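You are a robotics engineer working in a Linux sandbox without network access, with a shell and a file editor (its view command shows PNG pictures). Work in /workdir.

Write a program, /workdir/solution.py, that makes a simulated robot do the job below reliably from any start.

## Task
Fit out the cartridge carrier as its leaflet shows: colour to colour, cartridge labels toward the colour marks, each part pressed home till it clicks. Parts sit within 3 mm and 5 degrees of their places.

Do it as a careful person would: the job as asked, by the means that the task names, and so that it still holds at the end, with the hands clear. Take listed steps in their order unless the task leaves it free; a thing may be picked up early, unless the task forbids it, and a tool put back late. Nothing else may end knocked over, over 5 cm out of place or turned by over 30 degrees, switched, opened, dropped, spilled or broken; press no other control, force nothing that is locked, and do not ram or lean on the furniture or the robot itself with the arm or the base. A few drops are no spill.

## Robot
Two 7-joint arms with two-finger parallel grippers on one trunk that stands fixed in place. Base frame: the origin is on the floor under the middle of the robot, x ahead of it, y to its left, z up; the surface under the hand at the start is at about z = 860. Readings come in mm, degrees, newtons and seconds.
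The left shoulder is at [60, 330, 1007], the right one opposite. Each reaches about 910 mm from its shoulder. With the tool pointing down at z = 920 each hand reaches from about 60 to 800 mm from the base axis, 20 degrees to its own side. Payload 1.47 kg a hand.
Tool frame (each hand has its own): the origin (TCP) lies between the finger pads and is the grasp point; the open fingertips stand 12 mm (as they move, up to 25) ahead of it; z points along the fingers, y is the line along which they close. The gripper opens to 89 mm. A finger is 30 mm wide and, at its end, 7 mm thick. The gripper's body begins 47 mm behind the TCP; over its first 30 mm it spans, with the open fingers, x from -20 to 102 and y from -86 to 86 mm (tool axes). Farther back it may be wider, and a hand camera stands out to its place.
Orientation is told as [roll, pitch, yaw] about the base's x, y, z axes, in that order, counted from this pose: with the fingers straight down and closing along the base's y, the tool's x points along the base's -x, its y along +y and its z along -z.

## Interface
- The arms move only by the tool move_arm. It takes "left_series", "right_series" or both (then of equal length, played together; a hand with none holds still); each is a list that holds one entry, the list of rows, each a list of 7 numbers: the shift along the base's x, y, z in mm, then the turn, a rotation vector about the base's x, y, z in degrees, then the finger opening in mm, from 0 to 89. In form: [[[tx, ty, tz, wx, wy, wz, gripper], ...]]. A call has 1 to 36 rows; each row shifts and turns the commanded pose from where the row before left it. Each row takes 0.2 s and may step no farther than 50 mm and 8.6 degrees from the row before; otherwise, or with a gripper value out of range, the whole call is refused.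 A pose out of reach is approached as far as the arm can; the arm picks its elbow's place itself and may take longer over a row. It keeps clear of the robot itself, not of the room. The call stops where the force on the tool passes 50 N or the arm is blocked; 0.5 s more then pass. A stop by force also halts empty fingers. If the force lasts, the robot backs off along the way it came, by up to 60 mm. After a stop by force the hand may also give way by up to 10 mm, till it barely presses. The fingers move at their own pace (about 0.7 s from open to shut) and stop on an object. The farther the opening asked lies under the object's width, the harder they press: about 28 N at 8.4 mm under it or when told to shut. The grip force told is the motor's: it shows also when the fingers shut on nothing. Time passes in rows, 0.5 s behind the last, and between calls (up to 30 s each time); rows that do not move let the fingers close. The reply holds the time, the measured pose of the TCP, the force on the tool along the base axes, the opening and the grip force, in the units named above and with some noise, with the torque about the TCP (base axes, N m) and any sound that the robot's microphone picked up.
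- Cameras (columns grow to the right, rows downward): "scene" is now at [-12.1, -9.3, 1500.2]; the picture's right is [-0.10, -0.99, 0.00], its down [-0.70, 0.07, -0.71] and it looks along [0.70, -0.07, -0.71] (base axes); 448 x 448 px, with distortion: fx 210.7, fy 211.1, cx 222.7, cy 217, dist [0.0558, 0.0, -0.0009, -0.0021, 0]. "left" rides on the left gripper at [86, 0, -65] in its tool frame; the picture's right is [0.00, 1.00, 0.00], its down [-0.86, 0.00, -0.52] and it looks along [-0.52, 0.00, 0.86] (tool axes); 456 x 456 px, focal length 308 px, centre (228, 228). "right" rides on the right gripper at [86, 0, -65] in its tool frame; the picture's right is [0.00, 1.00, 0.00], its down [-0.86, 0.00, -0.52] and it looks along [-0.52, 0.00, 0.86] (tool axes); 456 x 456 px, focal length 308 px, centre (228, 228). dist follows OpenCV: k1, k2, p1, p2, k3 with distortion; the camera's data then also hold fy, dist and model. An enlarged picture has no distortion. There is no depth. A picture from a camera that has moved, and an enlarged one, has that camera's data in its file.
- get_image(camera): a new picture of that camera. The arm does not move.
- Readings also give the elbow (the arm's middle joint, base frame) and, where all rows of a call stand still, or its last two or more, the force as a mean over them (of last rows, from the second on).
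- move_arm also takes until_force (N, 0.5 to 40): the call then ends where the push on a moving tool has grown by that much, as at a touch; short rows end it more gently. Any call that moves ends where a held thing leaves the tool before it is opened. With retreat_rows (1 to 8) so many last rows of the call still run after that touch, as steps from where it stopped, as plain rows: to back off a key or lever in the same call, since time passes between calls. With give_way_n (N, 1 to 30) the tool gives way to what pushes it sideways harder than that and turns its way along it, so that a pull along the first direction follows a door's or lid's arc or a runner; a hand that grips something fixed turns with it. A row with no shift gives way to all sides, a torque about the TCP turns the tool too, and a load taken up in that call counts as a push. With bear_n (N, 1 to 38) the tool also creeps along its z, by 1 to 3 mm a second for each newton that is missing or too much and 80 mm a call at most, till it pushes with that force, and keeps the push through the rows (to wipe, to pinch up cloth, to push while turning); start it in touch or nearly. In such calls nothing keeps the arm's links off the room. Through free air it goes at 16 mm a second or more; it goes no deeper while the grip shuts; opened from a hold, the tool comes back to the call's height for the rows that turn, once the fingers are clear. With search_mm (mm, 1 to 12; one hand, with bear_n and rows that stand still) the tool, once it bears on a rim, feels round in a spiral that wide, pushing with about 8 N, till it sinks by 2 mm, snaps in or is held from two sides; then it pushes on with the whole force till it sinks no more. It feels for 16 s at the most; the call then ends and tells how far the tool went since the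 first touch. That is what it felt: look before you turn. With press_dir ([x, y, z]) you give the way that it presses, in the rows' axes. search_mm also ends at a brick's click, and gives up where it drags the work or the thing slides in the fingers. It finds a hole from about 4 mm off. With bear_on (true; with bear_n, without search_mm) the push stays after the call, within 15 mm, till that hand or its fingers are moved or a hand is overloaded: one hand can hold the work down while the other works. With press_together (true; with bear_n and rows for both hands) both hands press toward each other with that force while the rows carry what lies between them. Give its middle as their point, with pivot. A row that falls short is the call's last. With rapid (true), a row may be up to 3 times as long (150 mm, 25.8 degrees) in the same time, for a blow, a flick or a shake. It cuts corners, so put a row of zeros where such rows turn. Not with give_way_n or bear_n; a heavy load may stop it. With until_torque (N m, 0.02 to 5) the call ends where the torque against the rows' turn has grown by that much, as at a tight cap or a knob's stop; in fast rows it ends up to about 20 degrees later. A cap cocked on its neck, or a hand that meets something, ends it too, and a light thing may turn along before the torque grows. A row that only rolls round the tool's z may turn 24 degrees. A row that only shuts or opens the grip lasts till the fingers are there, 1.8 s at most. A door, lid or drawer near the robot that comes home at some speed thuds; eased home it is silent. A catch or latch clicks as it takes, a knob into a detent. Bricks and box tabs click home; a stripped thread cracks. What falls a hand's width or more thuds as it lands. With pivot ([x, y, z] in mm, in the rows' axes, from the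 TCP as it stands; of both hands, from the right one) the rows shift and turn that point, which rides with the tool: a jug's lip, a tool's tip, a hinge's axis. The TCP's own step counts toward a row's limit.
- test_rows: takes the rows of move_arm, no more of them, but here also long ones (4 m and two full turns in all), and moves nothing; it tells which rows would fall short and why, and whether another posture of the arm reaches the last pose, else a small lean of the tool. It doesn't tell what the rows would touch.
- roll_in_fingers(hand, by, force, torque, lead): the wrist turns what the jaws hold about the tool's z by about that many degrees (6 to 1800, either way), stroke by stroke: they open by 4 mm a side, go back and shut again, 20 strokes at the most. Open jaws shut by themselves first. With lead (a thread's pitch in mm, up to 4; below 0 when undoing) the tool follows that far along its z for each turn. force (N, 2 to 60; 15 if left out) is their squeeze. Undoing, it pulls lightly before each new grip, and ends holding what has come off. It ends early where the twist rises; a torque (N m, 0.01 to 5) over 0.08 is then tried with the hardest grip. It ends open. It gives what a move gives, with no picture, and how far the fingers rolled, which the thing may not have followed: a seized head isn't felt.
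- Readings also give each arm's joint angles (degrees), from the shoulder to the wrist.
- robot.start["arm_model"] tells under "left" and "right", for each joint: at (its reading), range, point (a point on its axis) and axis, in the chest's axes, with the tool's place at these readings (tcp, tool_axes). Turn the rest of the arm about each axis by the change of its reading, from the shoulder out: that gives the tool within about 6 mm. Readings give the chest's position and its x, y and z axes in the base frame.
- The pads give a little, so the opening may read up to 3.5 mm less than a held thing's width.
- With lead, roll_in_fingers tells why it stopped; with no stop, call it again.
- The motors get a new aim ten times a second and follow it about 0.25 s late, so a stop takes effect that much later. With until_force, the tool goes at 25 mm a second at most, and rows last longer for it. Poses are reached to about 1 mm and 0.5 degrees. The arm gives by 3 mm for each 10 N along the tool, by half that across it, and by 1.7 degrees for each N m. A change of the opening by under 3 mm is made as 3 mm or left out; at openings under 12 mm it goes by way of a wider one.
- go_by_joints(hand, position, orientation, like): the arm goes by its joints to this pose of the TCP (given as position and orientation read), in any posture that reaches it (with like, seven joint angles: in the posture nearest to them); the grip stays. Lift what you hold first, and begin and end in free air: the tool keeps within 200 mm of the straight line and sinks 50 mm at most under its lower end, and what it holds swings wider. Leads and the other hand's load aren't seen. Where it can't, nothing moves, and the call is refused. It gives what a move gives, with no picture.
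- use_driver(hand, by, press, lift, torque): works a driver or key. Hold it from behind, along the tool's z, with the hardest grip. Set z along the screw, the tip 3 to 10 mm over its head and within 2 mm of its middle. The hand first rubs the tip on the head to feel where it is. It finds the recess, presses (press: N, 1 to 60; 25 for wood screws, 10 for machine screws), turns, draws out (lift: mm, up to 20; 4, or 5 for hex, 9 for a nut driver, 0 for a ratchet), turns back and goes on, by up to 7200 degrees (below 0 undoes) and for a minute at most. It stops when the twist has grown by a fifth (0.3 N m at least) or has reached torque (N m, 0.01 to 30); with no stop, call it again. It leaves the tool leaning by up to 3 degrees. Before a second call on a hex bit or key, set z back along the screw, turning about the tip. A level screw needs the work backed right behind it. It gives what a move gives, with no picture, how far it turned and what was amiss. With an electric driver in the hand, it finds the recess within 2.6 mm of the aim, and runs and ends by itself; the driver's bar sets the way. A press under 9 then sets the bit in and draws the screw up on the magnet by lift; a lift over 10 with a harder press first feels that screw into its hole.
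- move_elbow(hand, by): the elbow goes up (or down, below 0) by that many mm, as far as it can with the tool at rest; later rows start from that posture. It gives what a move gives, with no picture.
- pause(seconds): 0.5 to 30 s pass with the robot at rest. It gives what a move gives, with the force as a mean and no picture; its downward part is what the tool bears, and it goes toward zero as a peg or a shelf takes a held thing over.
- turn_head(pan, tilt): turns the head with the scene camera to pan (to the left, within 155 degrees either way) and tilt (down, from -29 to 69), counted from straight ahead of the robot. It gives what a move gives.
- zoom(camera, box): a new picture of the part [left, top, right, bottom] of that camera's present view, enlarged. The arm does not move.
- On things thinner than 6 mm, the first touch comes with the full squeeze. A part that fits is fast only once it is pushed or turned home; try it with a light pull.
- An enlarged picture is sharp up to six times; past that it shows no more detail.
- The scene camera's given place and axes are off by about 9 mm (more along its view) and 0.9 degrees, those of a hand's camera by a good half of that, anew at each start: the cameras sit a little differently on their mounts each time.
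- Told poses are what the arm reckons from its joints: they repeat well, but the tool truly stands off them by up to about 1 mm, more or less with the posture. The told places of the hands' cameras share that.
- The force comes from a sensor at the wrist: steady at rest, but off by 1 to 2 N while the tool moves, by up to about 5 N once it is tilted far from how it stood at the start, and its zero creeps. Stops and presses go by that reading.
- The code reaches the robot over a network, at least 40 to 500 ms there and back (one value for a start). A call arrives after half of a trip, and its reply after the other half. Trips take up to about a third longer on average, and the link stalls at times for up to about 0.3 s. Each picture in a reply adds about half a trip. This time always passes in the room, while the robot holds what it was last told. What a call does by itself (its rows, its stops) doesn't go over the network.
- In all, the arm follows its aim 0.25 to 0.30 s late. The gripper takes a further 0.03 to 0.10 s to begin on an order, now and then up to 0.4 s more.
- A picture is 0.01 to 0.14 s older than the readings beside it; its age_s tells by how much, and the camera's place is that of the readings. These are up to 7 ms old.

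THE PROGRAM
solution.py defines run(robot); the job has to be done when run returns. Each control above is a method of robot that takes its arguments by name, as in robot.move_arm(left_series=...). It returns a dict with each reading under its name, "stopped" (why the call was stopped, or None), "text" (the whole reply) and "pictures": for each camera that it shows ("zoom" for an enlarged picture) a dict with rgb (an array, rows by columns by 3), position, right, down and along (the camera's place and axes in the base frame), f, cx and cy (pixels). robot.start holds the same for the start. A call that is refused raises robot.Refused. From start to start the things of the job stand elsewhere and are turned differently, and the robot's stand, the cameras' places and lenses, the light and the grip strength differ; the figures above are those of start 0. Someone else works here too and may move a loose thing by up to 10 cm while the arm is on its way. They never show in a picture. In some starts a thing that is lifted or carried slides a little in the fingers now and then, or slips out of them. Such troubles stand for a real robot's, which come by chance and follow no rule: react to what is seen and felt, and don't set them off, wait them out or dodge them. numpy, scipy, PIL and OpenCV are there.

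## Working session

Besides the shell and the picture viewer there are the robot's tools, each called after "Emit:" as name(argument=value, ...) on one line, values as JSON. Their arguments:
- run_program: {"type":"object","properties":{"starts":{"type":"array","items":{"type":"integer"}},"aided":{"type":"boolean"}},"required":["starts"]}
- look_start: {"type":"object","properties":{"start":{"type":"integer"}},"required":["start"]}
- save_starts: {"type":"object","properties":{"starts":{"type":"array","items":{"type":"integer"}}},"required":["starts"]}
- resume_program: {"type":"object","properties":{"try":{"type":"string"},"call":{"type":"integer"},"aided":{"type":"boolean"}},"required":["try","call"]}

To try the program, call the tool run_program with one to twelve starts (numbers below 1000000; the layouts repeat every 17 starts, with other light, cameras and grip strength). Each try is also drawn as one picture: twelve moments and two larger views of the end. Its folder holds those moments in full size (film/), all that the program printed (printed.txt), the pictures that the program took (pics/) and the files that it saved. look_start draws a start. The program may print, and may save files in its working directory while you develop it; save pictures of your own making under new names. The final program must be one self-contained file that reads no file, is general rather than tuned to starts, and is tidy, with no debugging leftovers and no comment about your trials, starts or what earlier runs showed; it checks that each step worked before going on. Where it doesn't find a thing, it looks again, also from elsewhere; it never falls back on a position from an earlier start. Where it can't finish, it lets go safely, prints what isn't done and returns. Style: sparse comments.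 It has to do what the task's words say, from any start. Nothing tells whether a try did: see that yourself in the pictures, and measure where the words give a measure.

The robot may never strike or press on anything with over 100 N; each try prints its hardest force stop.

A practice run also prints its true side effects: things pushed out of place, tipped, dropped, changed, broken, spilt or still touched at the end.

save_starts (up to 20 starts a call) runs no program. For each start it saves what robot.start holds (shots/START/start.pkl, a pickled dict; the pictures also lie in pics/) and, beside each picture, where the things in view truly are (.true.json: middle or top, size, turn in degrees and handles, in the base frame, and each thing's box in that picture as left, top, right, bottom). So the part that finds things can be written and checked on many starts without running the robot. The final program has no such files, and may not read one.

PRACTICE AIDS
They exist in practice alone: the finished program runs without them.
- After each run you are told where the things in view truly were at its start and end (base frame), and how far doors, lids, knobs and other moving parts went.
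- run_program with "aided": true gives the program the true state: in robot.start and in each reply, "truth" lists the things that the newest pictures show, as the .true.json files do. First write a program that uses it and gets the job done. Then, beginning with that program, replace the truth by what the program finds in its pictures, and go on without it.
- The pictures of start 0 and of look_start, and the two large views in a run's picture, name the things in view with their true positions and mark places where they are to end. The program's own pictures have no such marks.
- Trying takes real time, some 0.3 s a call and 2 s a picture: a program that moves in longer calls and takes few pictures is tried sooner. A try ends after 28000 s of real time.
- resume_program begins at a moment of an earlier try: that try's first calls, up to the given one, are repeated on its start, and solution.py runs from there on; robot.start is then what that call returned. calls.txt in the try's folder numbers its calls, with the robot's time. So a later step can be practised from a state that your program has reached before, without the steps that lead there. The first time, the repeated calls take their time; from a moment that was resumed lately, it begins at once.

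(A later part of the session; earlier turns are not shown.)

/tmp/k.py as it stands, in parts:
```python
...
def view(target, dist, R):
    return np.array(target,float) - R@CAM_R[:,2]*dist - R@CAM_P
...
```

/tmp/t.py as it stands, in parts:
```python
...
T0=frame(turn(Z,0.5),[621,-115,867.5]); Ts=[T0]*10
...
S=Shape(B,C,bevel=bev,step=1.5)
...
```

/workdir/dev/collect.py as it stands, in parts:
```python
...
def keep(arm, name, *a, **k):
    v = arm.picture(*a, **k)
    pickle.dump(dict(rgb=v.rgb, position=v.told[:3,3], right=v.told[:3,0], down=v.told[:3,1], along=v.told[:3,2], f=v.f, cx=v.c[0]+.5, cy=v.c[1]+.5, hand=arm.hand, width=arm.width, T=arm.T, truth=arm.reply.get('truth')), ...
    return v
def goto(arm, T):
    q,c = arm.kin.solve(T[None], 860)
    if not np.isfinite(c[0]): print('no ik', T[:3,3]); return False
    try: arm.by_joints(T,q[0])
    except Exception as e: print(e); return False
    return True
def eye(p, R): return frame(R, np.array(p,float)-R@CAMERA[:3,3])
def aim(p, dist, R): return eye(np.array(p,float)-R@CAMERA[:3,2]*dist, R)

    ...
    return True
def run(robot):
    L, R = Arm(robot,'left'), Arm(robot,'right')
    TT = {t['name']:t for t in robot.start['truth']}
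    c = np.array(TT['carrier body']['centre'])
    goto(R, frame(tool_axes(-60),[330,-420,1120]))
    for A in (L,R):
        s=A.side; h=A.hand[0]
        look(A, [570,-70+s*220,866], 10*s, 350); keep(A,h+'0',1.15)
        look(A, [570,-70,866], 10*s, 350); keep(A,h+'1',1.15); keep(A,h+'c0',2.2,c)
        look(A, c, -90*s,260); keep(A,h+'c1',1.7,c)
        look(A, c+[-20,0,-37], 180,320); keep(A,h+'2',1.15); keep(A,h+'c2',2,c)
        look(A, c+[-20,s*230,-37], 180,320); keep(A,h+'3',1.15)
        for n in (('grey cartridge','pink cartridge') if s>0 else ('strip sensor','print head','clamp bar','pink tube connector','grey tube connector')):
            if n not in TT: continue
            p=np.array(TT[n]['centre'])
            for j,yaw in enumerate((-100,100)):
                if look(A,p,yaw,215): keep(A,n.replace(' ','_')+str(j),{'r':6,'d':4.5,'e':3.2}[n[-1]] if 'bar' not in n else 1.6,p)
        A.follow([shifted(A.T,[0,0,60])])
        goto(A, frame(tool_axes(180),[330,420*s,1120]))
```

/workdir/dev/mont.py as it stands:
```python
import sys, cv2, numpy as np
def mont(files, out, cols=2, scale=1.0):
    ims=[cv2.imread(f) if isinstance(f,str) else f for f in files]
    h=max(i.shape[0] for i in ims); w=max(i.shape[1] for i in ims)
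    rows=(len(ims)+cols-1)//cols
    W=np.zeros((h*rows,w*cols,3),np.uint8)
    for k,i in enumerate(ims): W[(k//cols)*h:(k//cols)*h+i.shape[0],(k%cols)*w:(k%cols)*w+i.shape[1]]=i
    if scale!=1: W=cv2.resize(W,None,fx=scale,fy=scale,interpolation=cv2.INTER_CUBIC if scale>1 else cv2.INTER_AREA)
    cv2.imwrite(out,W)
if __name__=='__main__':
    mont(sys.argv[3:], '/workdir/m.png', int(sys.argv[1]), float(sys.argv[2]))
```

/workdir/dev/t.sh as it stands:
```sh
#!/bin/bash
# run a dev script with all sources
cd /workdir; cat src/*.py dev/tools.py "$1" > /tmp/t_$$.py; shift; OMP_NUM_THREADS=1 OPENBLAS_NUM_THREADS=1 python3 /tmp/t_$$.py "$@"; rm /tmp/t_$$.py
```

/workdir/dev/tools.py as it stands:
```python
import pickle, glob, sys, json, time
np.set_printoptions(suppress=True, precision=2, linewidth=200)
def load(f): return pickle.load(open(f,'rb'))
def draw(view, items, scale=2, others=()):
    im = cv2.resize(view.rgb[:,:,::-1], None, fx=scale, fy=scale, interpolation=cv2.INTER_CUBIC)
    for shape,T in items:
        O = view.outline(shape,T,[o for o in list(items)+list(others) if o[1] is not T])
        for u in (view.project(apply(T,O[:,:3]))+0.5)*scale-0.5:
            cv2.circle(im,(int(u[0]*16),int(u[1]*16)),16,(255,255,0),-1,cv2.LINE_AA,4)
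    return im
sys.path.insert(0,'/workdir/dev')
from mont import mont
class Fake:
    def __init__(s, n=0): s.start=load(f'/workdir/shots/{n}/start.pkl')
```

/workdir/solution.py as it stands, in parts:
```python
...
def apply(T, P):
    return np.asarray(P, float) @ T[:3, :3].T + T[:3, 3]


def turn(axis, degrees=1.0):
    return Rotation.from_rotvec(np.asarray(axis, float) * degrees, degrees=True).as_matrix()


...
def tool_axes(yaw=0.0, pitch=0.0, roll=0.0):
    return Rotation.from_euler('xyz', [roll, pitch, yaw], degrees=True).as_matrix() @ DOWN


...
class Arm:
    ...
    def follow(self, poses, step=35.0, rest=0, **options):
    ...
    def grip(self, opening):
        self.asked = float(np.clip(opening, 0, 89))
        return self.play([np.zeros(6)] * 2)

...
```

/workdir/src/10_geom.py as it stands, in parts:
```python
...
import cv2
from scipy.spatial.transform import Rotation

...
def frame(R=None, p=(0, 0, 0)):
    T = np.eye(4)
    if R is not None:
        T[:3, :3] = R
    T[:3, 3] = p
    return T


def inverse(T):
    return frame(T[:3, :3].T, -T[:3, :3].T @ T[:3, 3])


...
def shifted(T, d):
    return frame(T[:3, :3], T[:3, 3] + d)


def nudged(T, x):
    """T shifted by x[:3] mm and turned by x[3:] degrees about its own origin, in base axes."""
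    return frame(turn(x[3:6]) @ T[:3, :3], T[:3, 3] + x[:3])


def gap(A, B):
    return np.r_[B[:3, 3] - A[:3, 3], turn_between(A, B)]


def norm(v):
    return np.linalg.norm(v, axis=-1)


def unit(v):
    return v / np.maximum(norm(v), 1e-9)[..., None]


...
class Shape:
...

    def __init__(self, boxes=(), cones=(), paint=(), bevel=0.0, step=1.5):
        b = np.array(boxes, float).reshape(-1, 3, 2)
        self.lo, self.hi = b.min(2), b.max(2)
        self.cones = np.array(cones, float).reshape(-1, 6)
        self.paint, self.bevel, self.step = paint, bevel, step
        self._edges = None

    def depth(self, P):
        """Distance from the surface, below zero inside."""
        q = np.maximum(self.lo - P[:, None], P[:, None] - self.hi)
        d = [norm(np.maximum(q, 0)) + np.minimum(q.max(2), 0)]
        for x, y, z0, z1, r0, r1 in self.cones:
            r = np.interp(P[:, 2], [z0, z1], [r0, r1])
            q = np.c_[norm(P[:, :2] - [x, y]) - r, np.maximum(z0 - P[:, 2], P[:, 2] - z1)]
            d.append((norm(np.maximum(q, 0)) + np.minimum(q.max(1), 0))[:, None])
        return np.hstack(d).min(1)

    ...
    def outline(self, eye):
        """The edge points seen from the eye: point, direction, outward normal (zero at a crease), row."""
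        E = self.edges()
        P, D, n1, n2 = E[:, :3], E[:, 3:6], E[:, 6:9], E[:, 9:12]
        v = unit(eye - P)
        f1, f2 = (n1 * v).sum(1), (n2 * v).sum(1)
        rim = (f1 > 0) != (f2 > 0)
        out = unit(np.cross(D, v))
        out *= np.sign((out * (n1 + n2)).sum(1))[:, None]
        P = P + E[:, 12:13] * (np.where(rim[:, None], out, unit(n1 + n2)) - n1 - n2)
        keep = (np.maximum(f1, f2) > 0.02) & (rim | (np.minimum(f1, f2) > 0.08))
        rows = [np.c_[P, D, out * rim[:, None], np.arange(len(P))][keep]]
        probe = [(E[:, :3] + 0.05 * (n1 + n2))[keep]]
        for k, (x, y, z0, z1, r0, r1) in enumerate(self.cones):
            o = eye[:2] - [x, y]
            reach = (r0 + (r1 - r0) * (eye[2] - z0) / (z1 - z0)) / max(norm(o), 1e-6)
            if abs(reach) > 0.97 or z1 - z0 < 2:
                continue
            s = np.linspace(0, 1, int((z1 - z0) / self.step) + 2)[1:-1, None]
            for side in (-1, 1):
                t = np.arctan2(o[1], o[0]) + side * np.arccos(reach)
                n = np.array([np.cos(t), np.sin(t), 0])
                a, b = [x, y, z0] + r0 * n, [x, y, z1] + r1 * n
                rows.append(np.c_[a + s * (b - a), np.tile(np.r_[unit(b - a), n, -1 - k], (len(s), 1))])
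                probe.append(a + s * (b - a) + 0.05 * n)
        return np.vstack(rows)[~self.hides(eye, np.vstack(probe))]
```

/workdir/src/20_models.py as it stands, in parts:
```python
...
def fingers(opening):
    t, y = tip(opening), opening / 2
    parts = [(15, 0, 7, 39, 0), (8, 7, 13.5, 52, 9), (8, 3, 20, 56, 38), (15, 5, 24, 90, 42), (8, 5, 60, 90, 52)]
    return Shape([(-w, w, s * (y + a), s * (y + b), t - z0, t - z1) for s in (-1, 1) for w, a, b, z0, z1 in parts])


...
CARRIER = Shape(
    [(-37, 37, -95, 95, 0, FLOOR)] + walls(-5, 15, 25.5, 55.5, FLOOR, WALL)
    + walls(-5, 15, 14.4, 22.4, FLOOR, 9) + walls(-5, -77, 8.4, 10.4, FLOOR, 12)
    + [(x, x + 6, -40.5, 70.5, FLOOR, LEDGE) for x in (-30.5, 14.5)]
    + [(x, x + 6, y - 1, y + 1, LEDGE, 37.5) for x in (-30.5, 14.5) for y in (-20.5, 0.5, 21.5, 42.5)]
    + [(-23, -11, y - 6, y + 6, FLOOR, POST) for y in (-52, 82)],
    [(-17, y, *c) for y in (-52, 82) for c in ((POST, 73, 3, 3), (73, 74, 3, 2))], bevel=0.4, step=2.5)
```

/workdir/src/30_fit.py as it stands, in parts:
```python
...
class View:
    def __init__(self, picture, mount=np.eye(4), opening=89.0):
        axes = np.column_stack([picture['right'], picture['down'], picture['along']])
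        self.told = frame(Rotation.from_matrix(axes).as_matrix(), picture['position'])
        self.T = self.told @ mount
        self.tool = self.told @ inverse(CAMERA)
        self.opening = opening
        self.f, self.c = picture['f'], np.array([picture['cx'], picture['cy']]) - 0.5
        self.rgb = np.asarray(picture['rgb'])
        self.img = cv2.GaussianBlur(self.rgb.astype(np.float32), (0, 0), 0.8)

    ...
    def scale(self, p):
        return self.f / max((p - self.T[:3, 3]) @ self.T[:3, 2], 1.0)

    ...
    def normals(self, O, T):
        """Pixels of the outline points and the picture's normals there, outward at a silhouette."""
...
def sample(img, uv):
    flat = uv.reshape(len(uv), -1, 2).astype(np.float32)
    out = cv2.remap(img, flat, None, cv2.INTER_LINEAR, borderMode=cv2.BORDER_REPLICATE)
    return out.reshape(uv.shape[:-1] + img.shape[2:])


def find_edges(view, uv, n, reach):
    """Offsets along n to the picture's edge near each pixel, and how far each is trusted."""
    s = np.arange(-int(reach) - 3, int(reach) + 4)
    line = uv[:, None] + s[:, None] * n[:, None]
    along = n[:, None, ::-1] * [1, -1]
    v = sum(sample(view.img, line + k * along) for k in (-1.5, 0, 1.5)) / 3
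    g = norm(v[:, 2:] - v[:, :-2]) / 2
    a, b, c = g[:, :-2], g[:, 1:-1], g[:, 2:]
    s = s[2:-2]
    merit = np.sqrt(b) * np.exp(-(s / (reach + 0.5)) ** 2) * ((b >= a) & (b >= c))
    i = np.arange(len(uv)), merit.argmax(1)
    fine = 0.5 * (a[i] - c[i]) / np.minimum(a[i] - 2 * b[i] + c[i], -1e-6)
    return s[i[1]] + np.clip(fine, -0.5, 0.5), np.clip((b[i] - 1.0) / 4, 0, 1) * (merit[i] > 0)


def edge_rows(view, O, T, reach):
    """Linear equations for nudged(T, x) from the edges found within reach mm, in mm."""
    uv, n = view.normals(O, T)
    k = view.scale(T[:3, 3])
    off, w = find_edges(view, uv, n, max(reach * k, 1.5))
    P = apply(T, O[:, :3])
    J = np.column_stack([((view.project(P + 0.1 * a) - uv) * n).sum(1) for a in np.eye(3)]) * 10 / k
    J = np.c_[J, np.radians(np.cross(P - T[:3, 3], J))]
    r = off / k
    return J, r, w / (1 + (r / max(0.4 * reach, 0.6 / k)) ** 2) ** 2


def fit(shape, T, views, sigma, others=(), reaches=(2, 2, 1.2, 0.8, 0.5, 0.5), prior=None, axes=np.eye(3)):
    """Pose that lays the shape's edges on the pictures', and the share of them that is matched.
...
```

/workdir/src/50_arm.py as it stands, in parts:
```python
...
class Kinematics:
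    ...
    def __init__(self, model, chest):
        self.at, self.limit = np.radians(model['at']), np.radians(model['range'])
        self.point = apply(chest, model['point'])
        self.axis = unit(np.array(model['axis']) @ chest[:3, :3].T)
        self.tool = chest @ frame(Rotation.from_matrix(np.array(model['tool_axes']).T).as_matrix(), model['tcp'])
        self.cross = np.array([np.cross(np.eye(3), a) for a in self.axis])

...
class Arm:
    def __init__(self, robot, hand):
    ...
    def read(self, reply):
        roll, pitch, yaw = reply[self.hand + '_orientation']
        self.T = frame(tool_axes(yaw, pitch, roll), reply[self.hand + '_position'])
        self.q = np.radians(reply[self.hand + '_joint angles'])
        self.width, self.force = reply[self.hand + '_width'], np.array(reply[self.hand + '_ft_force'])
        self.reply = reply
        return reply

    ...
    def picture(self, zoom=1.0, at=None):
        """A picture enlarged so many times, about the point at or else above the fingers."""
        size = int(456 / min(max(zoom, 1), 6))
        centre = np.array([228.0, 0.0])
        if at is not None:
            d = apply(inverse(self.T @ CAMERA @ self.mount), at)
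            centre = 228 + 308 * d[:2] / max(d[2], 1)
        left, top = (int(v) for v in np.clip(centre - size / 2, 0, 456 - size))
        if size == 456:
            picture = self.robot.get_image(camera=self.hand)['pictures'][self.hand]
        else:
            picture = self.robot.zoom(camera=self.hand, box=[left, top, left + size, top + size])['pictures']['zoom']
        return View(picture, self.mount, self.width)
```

View /workdir/m.png

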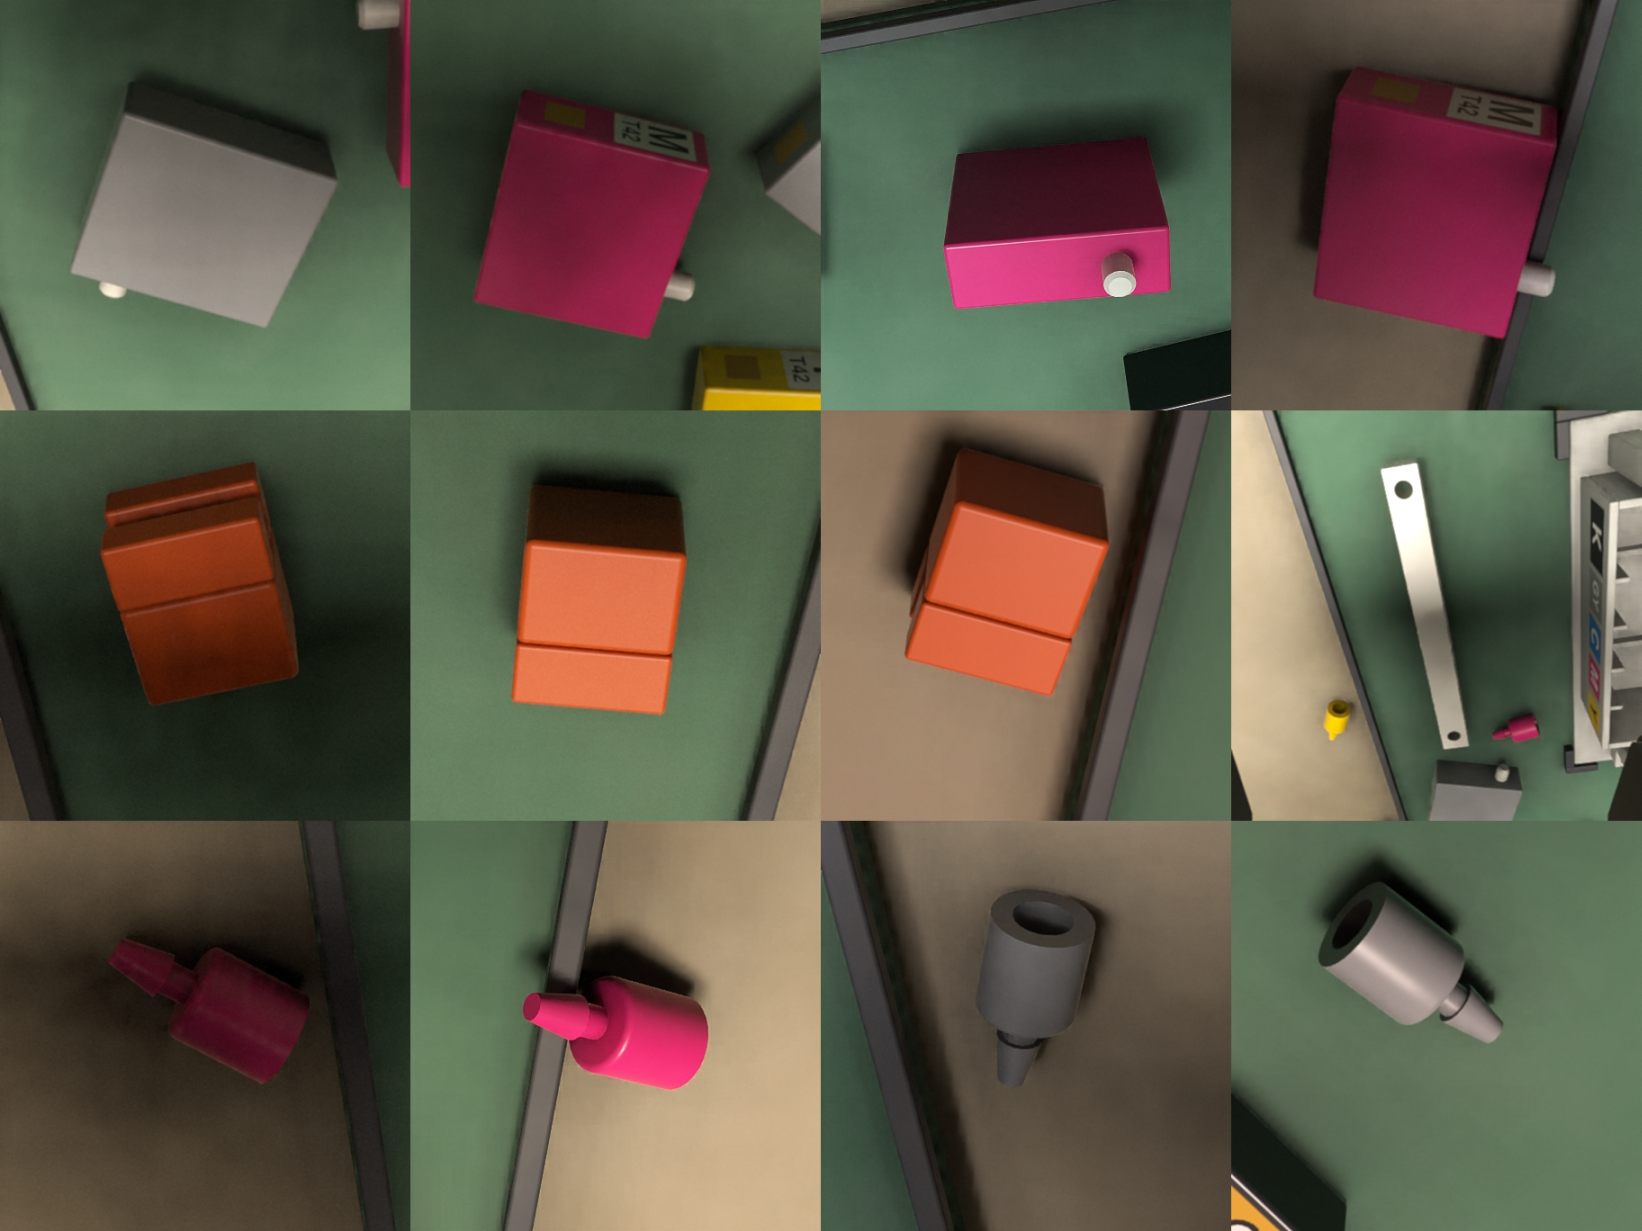

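```bash
cd /workdir; sed -i 's/^from scipy.spatial.transform import Rotation/from scipy.optimize import least_squares\nfrom scipy.spatial.transform import Rotation/' src/10_geom.py
python3 - <<'E'
s=open('/workdir/src/30_fit.py').read()
s=s.replace("def __init__(self, picture, mount=np.eye(4), opening=89.0):","def __init__(self, picture, hand, mount, opening):").replace("        self.opening = opening\n","        self.hand, self.opening = hand, opening\n")
s+='''

def slide(shape, T, view, reach, others=()):
    """T moved across the view, by up to reach mm, to where the most edges agree."""
    O = view.outline(shape, T, others)
    if len(O) < 10:
        return T
    uv, n = view.normals(O[::len(O) // 300 + 1], T)
    k = view.scale(T[:3, 3])
    pitch = max(1.0, reach * k / 14)
    img = cv2.GaussianBlur(np.log(view.img + 12), (0, 0), 0.6 * pitch)
    s = np.arange(-reach * k, reach * k + 0.1, pitch)
    d = np.stack(np.meshgrid(s, s), -1).reshape(-1, 1, 2)
    step = norm(sample(img, uv + d + n * pitch) - sample(img, uv + d - n * pitch))
    best = d[np.minimum(step, 0.35).mean(1).argmax(), 0]
    return shifted(T, view.T[:3, :2] @ best / k)


def calibrate(sightings, carrier):
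    """The hand cameras' true mounts and the carrier's pose, from (view, carrier as fitted in it)."""
    hands = sorted({view.hand for view, _ in sightings})

    def mounts(x):
        return {hand: nudged(np.eye(4), x[6 + 6 * i:12 + 6 * i]) for i, hand in enumerate(hands)}

    def misfit(x):
        T, M = nudged(carrier, x), mounts(x)
        r = [gap(T, v.told @ M[v.hand] @ inverse(v.T) @ seen) / np.repeat([0.5, 0.2], 3) for v, seen in sightings]
        return np.r_[np.ravel(r), T[2, :2] / 0.001, x[6:] / np.tile(np.repeat([3.5, 0.4], 3), len(hands))]

    x = least_squares(misfit, np.zeros(6 + 6 * len(hands)), loss='soft_l1').x
    return mounts(x), nudged(carrier, x)
'''
open('/workdir/src/30_fit.py','w').write(s)
s=open('/workdir/src/50_arm.py').read()
s=s.replace("View(picture, self.mount, self.width)","View(picture, self.hand, self.mount, self.width)")
open('/workdir/src/50_arm.py','w').write(s)
E
cat >> dev/tools.py <<'E'
def V(f, M=None):
    p=load(f); return View(p,p['hand'],np.eye(4) if M is None else M[p['hand']],p['width'])
def truth(s):
    T={}
    for c in ('scene','left','right'):
        for t in json.load(open(f'/workdir/shots/{s}/pics/000_{c}.true.json'))['things']: T.setdefault(t['name'],t)
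    return T
E
cat > /tmp/a.py <<'E'
out={}
for s in (0,2,4,5,8,13):
    c=np.array(truth(s)['carrier body']['centre'])-[0,0,37]; T0=frame(None,c); S=[]; t=time.time()
    for n in 'lc0 lc1 lc2 rc0 rc1 rc2'.split():
        v=V(f'runs/007_start{s}/{n}.pkl')
        T=slide(CARRIER,T0,v,14); T,m=fit(CARRIER,T,[v],[8,8,8,1,1,1],reaches=(3,3,2,2,1.2,1.2,.7,.7)); S.append((v,T)); print('%.2f'%m,end=' ')
    M,Tc=calibrate(S,T0); print(s,gap(T0,Tc),time.time()-t)
    for h in M: print('  ',h,gap(np.eye(4),M[h]))
    print('  res',np.abs([gap(Tc,v.told@M[v.hand]@inverse(v.T)@T) for v,T in S]).max(0), np.mean([gap(Tc,v.told@M[v.hand]@inverse(v.T)@T) for v,T in S],0))
    out[s]=(M,Tc)
pickle.dump(out,open('dev/cal007.pkl','wb'))
E
dev/t.sh /tmp/a.py
```

```text
0.52 0.44 0.39 0.56 0.56 0.55 0 [ 0.56  1.16 -0.07 -0.03  0.01 -0.14] 2.1003992557525635
   left [ 2.82 -2.94  2.59  0.19  0.15 -0.16]
   right [ 1.39  3.39 -0.42  0.08  0.16  0.28]
  res [1.71 0.67 0.53 0.42 0.29 0.27] [-0.24 -0.04  0.03 -0.11  0.05  0.02]
0.63 0.66 0.63 0.60 0.44 0.60 2 [ 0.57 -0.3  -1.12  0.03 -0.    0.16] 1.8805732727050781
   left [-6.27 -5.12  0.79  0.17 -0.29  0.38]
   right [-0.61  0.23 -2.91  0.02 -0.16 -0.5 ]
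  res [1.36 1.57 0.35 0.46 0.2  0.11] [-0.14  0.09 -0.01  0.11 -0.01  0.  ]
0.26 0.26 0.34 0.57 0.60 0.57 4 [ 1.09 -0.33 -2.37  0.01  0.01  0.07] 2.0123226642608643
   left [-3.87  2.84 -0.54  0.88  0.35 -0.03]
   right [ 0.87  2.    5.66  0.2  -0.18  0.13]
  res [1.76 0.95 3.05 0.39 0.9  0.28] [ 0.19 -0.01 -0.41  0.06  0.14 -0.02]
0.62 0.63 0.60 0.57 0.57 0.53 5 [-0.1   0.98 -3.1  -0.    0.02 -0.29] 2.204089879989624
   left [ 0.21 -1.54 -1.45 -0.08  0.19 -0.24]
   right [ 2.91  5.43  3.09 -0.01 -0.09  0.24]
  res [0.85 0.58 0.25 0.06 0.12 0.08] [ 0.   -0.01 -0.   -0.01  0.03  0.  ]
0.29 0.40 0.29 0.60 0.63 0.60 8 [-0.46  0.72 -1.66 -0.02  0.02 -0.18] 1.5156173706054688
   left [ 0.35  1.12  4.26  0.01  0.07 -0.08]
   right [ 1.26  1.26 -1.9   0.23  0.3   0.63]
  res [0.86 5.78 4.05 2.09 0.21 0.4 ] [-0.06  0.89  0.57  0.17  0.06 -0.  ]
0.31 0.26 0.32 0.55 0.55 0.53 13 [ 0.15  0.46  1.56 -0.    0.05 -0.22] 1.7266716957092285
   left [-2.5   3.16 -3.34  0.08  0.03  0.14]
   right [ 1.21 -2.5   3.64  0.4   0.3  -0.09]
  res [1.87 0.67 1.45 0.38 1.21 0.4 ] [ 0.23  0.02  0.12 -0.02  0.37 -0.03]
```

```bash
cd /workdir; cat > /tmp/a.py <<'E'
ims=[]
for s,n in ((4,'lc0'),(8,'lc0'),(13,'lc1')):
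    c=np.array(truth(s)['carrier body']['centre'])-[0,0,37]; T0=frame(None,c)
    v=V(f'runs/007_start{s}/{n}.pkl')
    T=slide(CARRIER,T0,v,14); T1,m=fit(CARRIER,T,[v],[8,8,8,1,1,1],reaches=(3,3,2,2,1.2,1.2,.7,.7)); print(gap(T0,T),gap(T0,T1),m,v.scale(c))
    ims.append(draw(v,[(CARRIER,T1)],1.3))
mont(ims,'m.png',3)
E
dev/t.sh /tmp/a.py
```

```text
[1.51 1.28 1.04 0.   0.   0.  ] [ 3.29  1.64 -1.07 -0.02 -0.89 -0.07] 0.26400395576289165 1.9389744630880092
[-2.7   0.54 -1.55  0.    0.    0.  ] [-3.34  0.3   1.27 -0.38 -0.08 -0.69] 0.2926925181530407 1.9329200890410416
[ 4.    2.57 -1.54  0.    0.    0.  ] [ 4.32  1.66 -2.9  -0.46 -0.13  0.05] 0.25909056528330426 1.798176233924425
```

View /workdir/m.png

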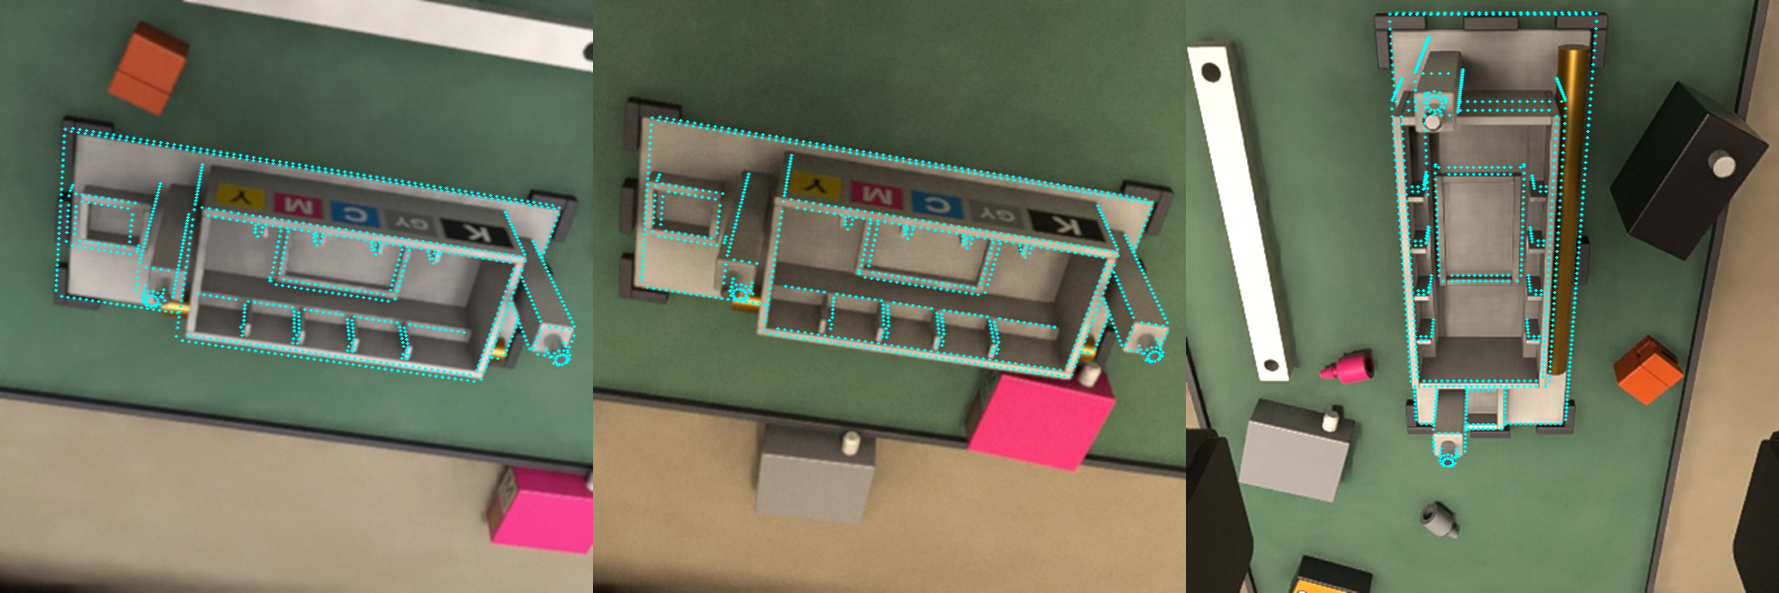

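```bash
cd /workdir; python3 - <<'E'
s=open('src/10_geom.py').read()
s=s.replace("bevel=0.0, step=1.5):","bevel=0.0, step=1.5, pale=False):").replace("self.paint, self.bevel, self.step = paint, bevel, step","self.paint, self.bevel, self.step, self.pale = paint, bevel, step, pale")
s=s.replace('''"""The edge points seen from the eye: point, direction, outward normal (zero at a crease), row."""''','''"""The edge points seen from the eye: point, direction, outward normal, on the silhouette, of a lit top."""''')
s=s.replace('''        rows = [np.c_[P, D, out * rim[:, None], np.arange(len(P))][keep]]
''','''        lit = self.pale & (np.maximum(n1[:, 2], n2[:, 2]) > 0.9)
        out = np.where(rim[:, None], out, (n1 + n2) * [1, 1, 0])
        rows = [np.c_[P, D, out, rim, lit][keep]]
''').replace("np.r_[unit(b - a), n, -1 - k]","np.r_[unit(b - a), n, 1, 0]").replace("for k, (x, y, z0, z1, r0, r1) in enumerate(self.cones):\n            o = eye","for x, y, z0, z1, r0, r1 in self.cones:\n            o = eye")
open('src/10_geom.py','w').write(s)
s=open('src/20_models.py').read()
s=s.replace("bevel=0.4, step=2.5)","bevel=0.4, step=2.5, pale=True)")
open('src/20_models.py','w').write(s)
s=open('src/30_fit.py').read()
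s=s.replace("def find_edges(view, uv, n, reach):","def find_edges(view, uv, n, reach, lit):")
s=s.replace("    g = norm(v[:, 2:] - v[:, :-2]) / 2\n","    g = v[:, 2:] - v[:, :-2]\n    g = norm(g) / 2 * ((g.sum(2) < 0) | (lit[:, None] == 0))\n")
s=s.replace("max(reach * k, 1.5))","max(reach * k, 1.5), O[:, 10])")
a=s.index("def slide"); b=s.index("def calibrate")
s=s[:a]+'''def register(shape, T, view, reach, others=()):
    """Fit of a large shape that may be off by reach mm: first slid, scaled and rolled across the picture."""
    O = view.outline(shape, T, others)
    if len(O) < 40:
        return T, 0.0
    O = O[::len(O) // 200 + 1]
    k, eye = view.scale(T[:3, 3]), view.T[:3, 3]
    pitch = max(1.0, reach * k / 12)
    img = cv2.GaussianBlur(np.log(view.img.mean(2) + 12), (0, 0), 0.5 * pitch)
    s = np.arange(-12, 13) * pitch
    d = np.stack(np.meshgrid(s, s), -1).reshape(-1, 1, 2)
    ray, tries = unit(T[:3, 3] - eye), []
    for far in np.linspace(-reach, reach, 5):
        for roll in np.linspace(-reach, reach, 3) / 12:
            U = nudged(T, np.r_[far * ray, roll * ray])
            uv, n = view.normals(O, U)
            step = sample(img, uv + d - 0.8 * pitch * n) - sample(img, uv + d + 0.8 * pitch * n)
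            score = np.clip(np.where(O[:, 10] > 0, step, np.abs(step)), -0.15, 0.3).mean(1)
            tries.append((score.max(), shifted(U, view.T[:3, :2] @ d[score.argmax(), 0] / k)))
    tries.sort(key=lambda t: -t[0])
    return max((fit(shape, U, [view], [8, 8, 8, 1, 1, 1], others, (2.5, 2.5, 1.5, 1.5, 1, 0.7, 0.6, 0.6))
                for _, U in tries[:3]), key=lambda t: t[1])


'''+s[b:]
open('src/30_fit.py','w').write(s)
E
cat > dev/cal.py <<'E'
out={}
for s in (0,2,4,5,8,13):
    c=np.array(truth(s)['carrier body']['centre'])-[0,0,37]; T0=frame(None,c); S=[]; t=time.time()
    for n in 'lc0 lc1 lc2 rc0 rc1 rc2'.split():
        v=V(f'runs/007_start{s}/{n}.pkl')
        T,m=register(CARRIER,T0,v,14); S.append((v,T)); print('%.2f'%m,end=' ')
    M,Tc=calibrate(S,T0); print(s,gap(T0,Tc),'%.1f'%(time.time()-t))
    print('  ',*[gap(np.eye(4),M[h]) for h in M])
    print('  res',np.abs([gap(Tc,v.told@M[v.hand]@inverse(v.T)@T) for v,T in S]).max(0), np.mean([gap(Tc,v.told@M[v.hand]@inverse(v.T)@T) for v,T in S],0))
    out[s]=(M,Tc)
pickle.dump(out,open('dev/cal007.pkl','wb'))
E
dev/t.sh dev/cal.py
```

```text
0.51 0.43 0.44 0.55 0.51 0.52 0 [ 0.63  1.14  0.88 -0.02 -0.   -0.25] 3.7
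   [ 2.73 -3.35  2.17  0.03  0.2  -0.1 ] [ 1.53  3.51 -1.02  0.01  0.13  0.36]
  res [1.65 0.4  0.42 0.39 0.25 0.06] [-0.12  0.01 -0.   -0.08 -0.02 -0.  ]
0.61 0.61 0.58 0.58 0.57 0.59 2 [ 0.35  0.43 -0.84  0.03 -0.01  0.32] 3.7
   [-7.14 -5.37  0.49  0.14 -0.17  0.24] [-0.88 -0.78 -3.74 -0.05 -0.05 -0.61]
  res [0.71 1.12 0.37 0.2  0.15 0.11] [ 0.01 -0.1   0.01  0.06 -0.02  0.  ]
0.55 0.49 0.53 0.56 0.56 0.56 4 [ 0.98 -0.15 -4.04 -0.03  0.01  0.2 ] 3.8
   [-2.71 -1.18 -7.57  0.33 -0.19 -0.11] [ 0.58  1.09  7.2   0.17 -0.12  0.03]
  res [0.33 0.38 0.34 0.17 0.15 0.09] [-0.    0.01 -0.01 -0.07  0.02 -0.  ]
0.60 0.59 0.58 0.55 0.51 0.54 5 [-0.08  1.   -3.    0.    0.01 -0.29] 3.8
   [ 0.19 -1.55 -1.51 -0.09  0.19 -0.23] [ 2.82  5.13  3.09 -0.07 -0.07  0.24]
  res [0.94 0.62 0.19 0.07 0.05 0.06] [ 0.03 -0.02 -0.    0.    0.02  0.  ]
0.53 0.55 0.52 0.58 0.57 0.59 8 [-0.25  0.67 -0.01 -0.01  0.03 -0.14] 4.0
   [ 1.64  0.17  8.82 -0.42  0.03 -0.15] [ 1.    1.89 -3.27  0.19  0.33  0.61]
  res [0.29 0.51 0.34 0.08 0.13 0.08] [-0.   -0.02 -0.01 -0.01  0.06 -0.  ]
0.58 0.58 0.59 0.54 0.50 0.53 13 [-0.2   0.19  1.04  0.01  0.06 -0.22] 3.2
   [  0.1    1.47 -11.68   0.08  -0.8    0.07] [ 1.38 -2.97  4.16  0.38  0.3  -0.11]
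  res [0.33 0.22 0.41 0.13 0.16 0.09] [ 0.    0.   -0.    0.02  0.1   0.  ]
```

```bash
cd /workdir; python3 - <<'E'
s=open('/workdir/dev/collect.py').read()
s=s[:s.index('def run(robot)')]+'''
def run(robot):
    L, R = Arm(robot,'left'), Arm(robot,'right')
    TT = {t['name']:t for t in robot.start['truth']}
    c = np.array(TT['carrier body']['centre'])
    goto(R, frame(tool_axes(-60),[330,-420,1120]))
    for A in (L,R):
        s=A.side; h=A.hand[0]
        goto(A, frame(tool_axes(90*-s),[330,s*150,1020]))
        for g in (89,60,40,20):
            A.grip(g); keep(A,f'{h}f{g}',{89:1,60:1.4,40:1.8,20:2.2}[g],apply(A.T,[0,0,5]))
        A.grip(89); A.follow([shifted(A.T,[0,0,60])])
        k=0
        for az,lean in ((0,0),(0,40),(-60*s,45),(-110*s,35),(50*s,40),(-30*s,20)):
            d=turn(Z,az)@X
            for yaw in (az+180,az+100,az-100):
                Rm=turn(np.cross(d,Z),lean)@tool_axes(yaw)
                T=aim(c,250,Rm)
                if T[2,3]>1000 and goto(A,T): keep(A,f'{h}c{k}',1.7,c); k+=1
        A.follow([shifted(A.T,[0,0,60])])
        goto(A, frame(tool_axes(180),[330,420*s,1120]))
'''
open('/workdir/dev/collect2.py','w').write(s.replace("print('no ik', T[:3,3]); ",""))
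E
cat src/10* src/20* src/30* src/50* dev/collect2.py > solution.py
```

```text
(no output)
```

Emit:
run_program(starts=[4,13], aided=true)

```text
start 4: the program ran to its end; ended at 140 s after 91 calls; force stops 0; side effects: none; picture: runs/008_start4/film.png
truly, at the start (base frame, mm): print head middle [452.0, -231.0, 874.0], turned 169.0 degrees; strip sensor middle [502.0, -135.0, 874.0], turned 72.0 degrees; black cartridge middle [525.0, 72.0, 879.0], turned 94.0 degrees; grey cartridge middle [469.0, 67.0, 875.0], turned 23.0 degrees; blue cartridge middle [468.0, 214.0, 875.0], turned -108.0 degrees; pink cartridge middle [690.0, 80.0, 872.0], turned 0.0 degrees; yellow cartridge middle [634.0, 168.0, 875.0], turned -1.0 degrees; black tube connector middle [499.0, -341.0, 872.0], turned -30.0 degrees; grey tube connector middle [687.0, -277.0, 866.0], turned -45.0 degrees; blue tube connector middle [446.0, -177.0, 872.0], turned -154.0 degrees; pink tube connector middle [545.0, -210.0, 872.0], turned -171.0 degrees; yellow tube connector middle [614.0, -228.0, 872.0], turned -44.0 degrees; clamp bar middle [468.0, -50.0, 872.0], turned -90.0 degrees; green job board middle [546.0, -50.0, 867.0], turned -90.0 degrees; carrier body middle [571.0, -65.0, 903.0], turned -90.0 degrees
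truly, at the end (base frame, mm): print head middle [452.0, -231.0, 874.0], turned 169.0 degrees; strip sensor middle [502.0, -135.0, 874.0], turned 72.0 degrees; black cartridge middle [525.0, 72.0, 879.0], turned 94.0 degrees; grey cartridge middle [469.0, 67.0, 875.0], turned 23.0 degrees; blue cartridge middle [468.0, 214.0, 875.0], turned -108.0 degrees; pink cartridge middle [690.0, 80.0, 872.0], turned 0.0 degrees; yellow cartridge middle [634.0, 168.0, 875.0], turned -1.0 degrees; black tube connector middle [499.0, -341.0, 872.0], turned -30.0 degrees; blue tube connector middle [446.0, -177.0, 872.0], turned -154.0 degrees; pink tube connector middle [545.0, -210.0, 872.0], turned -171.0 degrees; yellow tube connector middle [614.0, -228.0, 872.0], turned -44.0 degrees; clamp bar middle [468.0, -50.0, 872.0], turned -90.0 degrees; teal t-shirt middle [558.0, 380.0, 882.0], its own corners (two of the hem, then the upper outer ends) [[507.0, 357.0, 863.0], [562.0, 386.0, 862.0], [590.0, 318.0, 861.0], [514.0, 495.0, 861.0]], the middle of its top edge [603.0, 415.0, 862.0], 22% lying open; folded teal t-shirt middle [561.0, -494.0, 891.0], turned -89.0 degrees; folded teal t-shirt middle [571.0, -490.0, 870.0], turned -91.0 degrees

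start 13: the program ran to its end; ended at 189 s after 91 calls; force stops 0; side effects: none; picture: runs/008_start13/film.png
truly, at the start (base frame, mm): print head middle [474.0, -287.0, 874.0], turned -23.0 degrees; strip sensor middle [646.0, -122.0, 874.0], turned 140.0 degrees; black cartridge middle [643.0, -17.0, 892.0], turned -26.0 degrees; grey cartridge middle [472.0, -170.0, 875.0], turned -89.0 degrees; blue cartridge middle [487.0, 91.0, 875.0], turned 55.0 degrees; pink cartridge middle [538.0, 237.0, 875.0], turned -72.0 degrees; yellow cartridge middle [579.0, 144.0, 875.0], turned -17.0 degrees; black tube connector middle [683.0, -320.0, 866.0], turned 151.0 degrees; grey tube connector middle [544.0, -232.0, 872.0], turned -53.0 degrees; blue tube connector middle [402.0, -215.0, 866.0], turned -80.0 degrees; pink tube connector middle [501.0, -124.0, 872.0], turned -164.0 degrees; yellow tube connector middle [402.0, -108.0, 866.0], turned 179.0 degrees; clamp bar middle [468.0, -50.0, 872.0], turned -90.0 degrees; carrier body middle [571.0, -65.0, 903.0], turned -90.0 degrees; green job board middle [546.0, -50.0, 867.0], turned -90.0 degrees; cartridge carrier leaflet middle [829.0, 169.0, 1082.0], turned -90.0 degrees
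truly, at the end (base frame, mm): print head middle [474.0, -287.0, 874.0], turned -23.0 degrees; strip sensor middle [646.0, -122.0, 874.0], turned 140.0 degrees; black cartridge middle [643.0, -17.0, 892.0], turned -26.0 degrees; grey cartridge middle [472.0, -170.0, 875.0], turned -89.0 degrees; blue cartridge middle [487.0, 91.0, 875.0], turned 55.0 degrees; pink cartridge middle [538.0, 237.0, 875.0], turned -72.0 degrees; yellow cartridge middle [579.0, 144.0, 875.0], turned -17.0 degrees; grey tube connector middle [544.0, -232.0, 872.0], turned -53.0 degrees; blue tube connector middle [402.0, -215.0, 866.0], turned -80.0 degrees; pink tube connector middle [501.0, -124.0, 872.0], turned -164.0 degrees; yellow tube connector middle [402.0, -108.0, 866.0], turned 179.0 degrees; clamp bar middle [468.0, -50.0, 872.0], turned -90.0 degrees; teal t-shirt middle [558.0, 380.0, 882.0], its own corners (two of the hem, then the upper outer ends) [[507.0, 357.0, 863.0], [562.0, 386.0, 862.0], [590.0, 318.0, 861.0], [514.0, 495.0, 861.0]], the middle of its top edge [603.0, 415.0, 862.0], 22% lying open; folded teal t-shirt middle [561.0, -494.0, 891.0], turned -89.0 degrees; folded teal t-shirt middle [571.0, -490.0, 870.0], turned -91.0 degrees
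```

```bash
cd /workdir
cat > /tmp/a.py <<'E'
out={}
for s in (4,13):
    c=np.array(truth(s)['carrier body']['centre'])-[0,0,37]; T0=frame(None,c); S=[]; M=load('dev/cal007.pkl')[s][0]
    for f in sorted(glob.glob(f'runs/008_start{s}/?c*.pkl')):
        v=V(f,M); T,m=register(CARRIER,T0,v,8)
        if m>.4: S.append((v,T))
    M,Tc=calibrate(S,T0); print(s,len(S),gap(T0,Tc))
    print('  ',*[gap(np.eye(4),M[h]) for h in M])
    print('  res',np.std([gap(Tc,v.told@M[v.hand]@inverse(v.T)@T) for v,T in S],0))
    out[s]=(M,Tc)
pickle.dump(out,open('dev/cal008.pkl','wb'))
ims=[]
for s,n in ((13,'lf60'),(13,'rf20')):
    v=V(f'runs/008_start{s}/{n}.pkl',out[s][0]); g=v.opening; S=fingers(g)
    v.rgb=(255*(v.rgb/255.)**.55).astype(np.uint8); v.tool=shifted(v.tool,[0,0,1000])
    ims.append(draw(v,[(S,shifted(v.tool,[0,0,-1000]))],1.8))
mont(ims,'m.png',2)
E
dev/t.sh /tmp/a.py
```

```text
4 32 [ 0.99  0.12  0.64 -0.06 -0.05 -0.03]
   [ -1.89   0.51 -11.67   0.17  -0.34   0.07] [ 1.13  2.72  3.8   0.02 -0.22  0.21]
  res [0.36 0.35 0.41 0.09 0.11 0.06]
13 32 [ 0.01  0.29  0.7   0.02  0.06 -0.09]
   [ -0.02   0.35 -11.3   -0.04  -0.75  -0.05] [ 0.44 -3.52  4.67  0.29  0.44 -0.23]
  res [0.31 0.3  0.27 0.09 0.1  0.03]
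```

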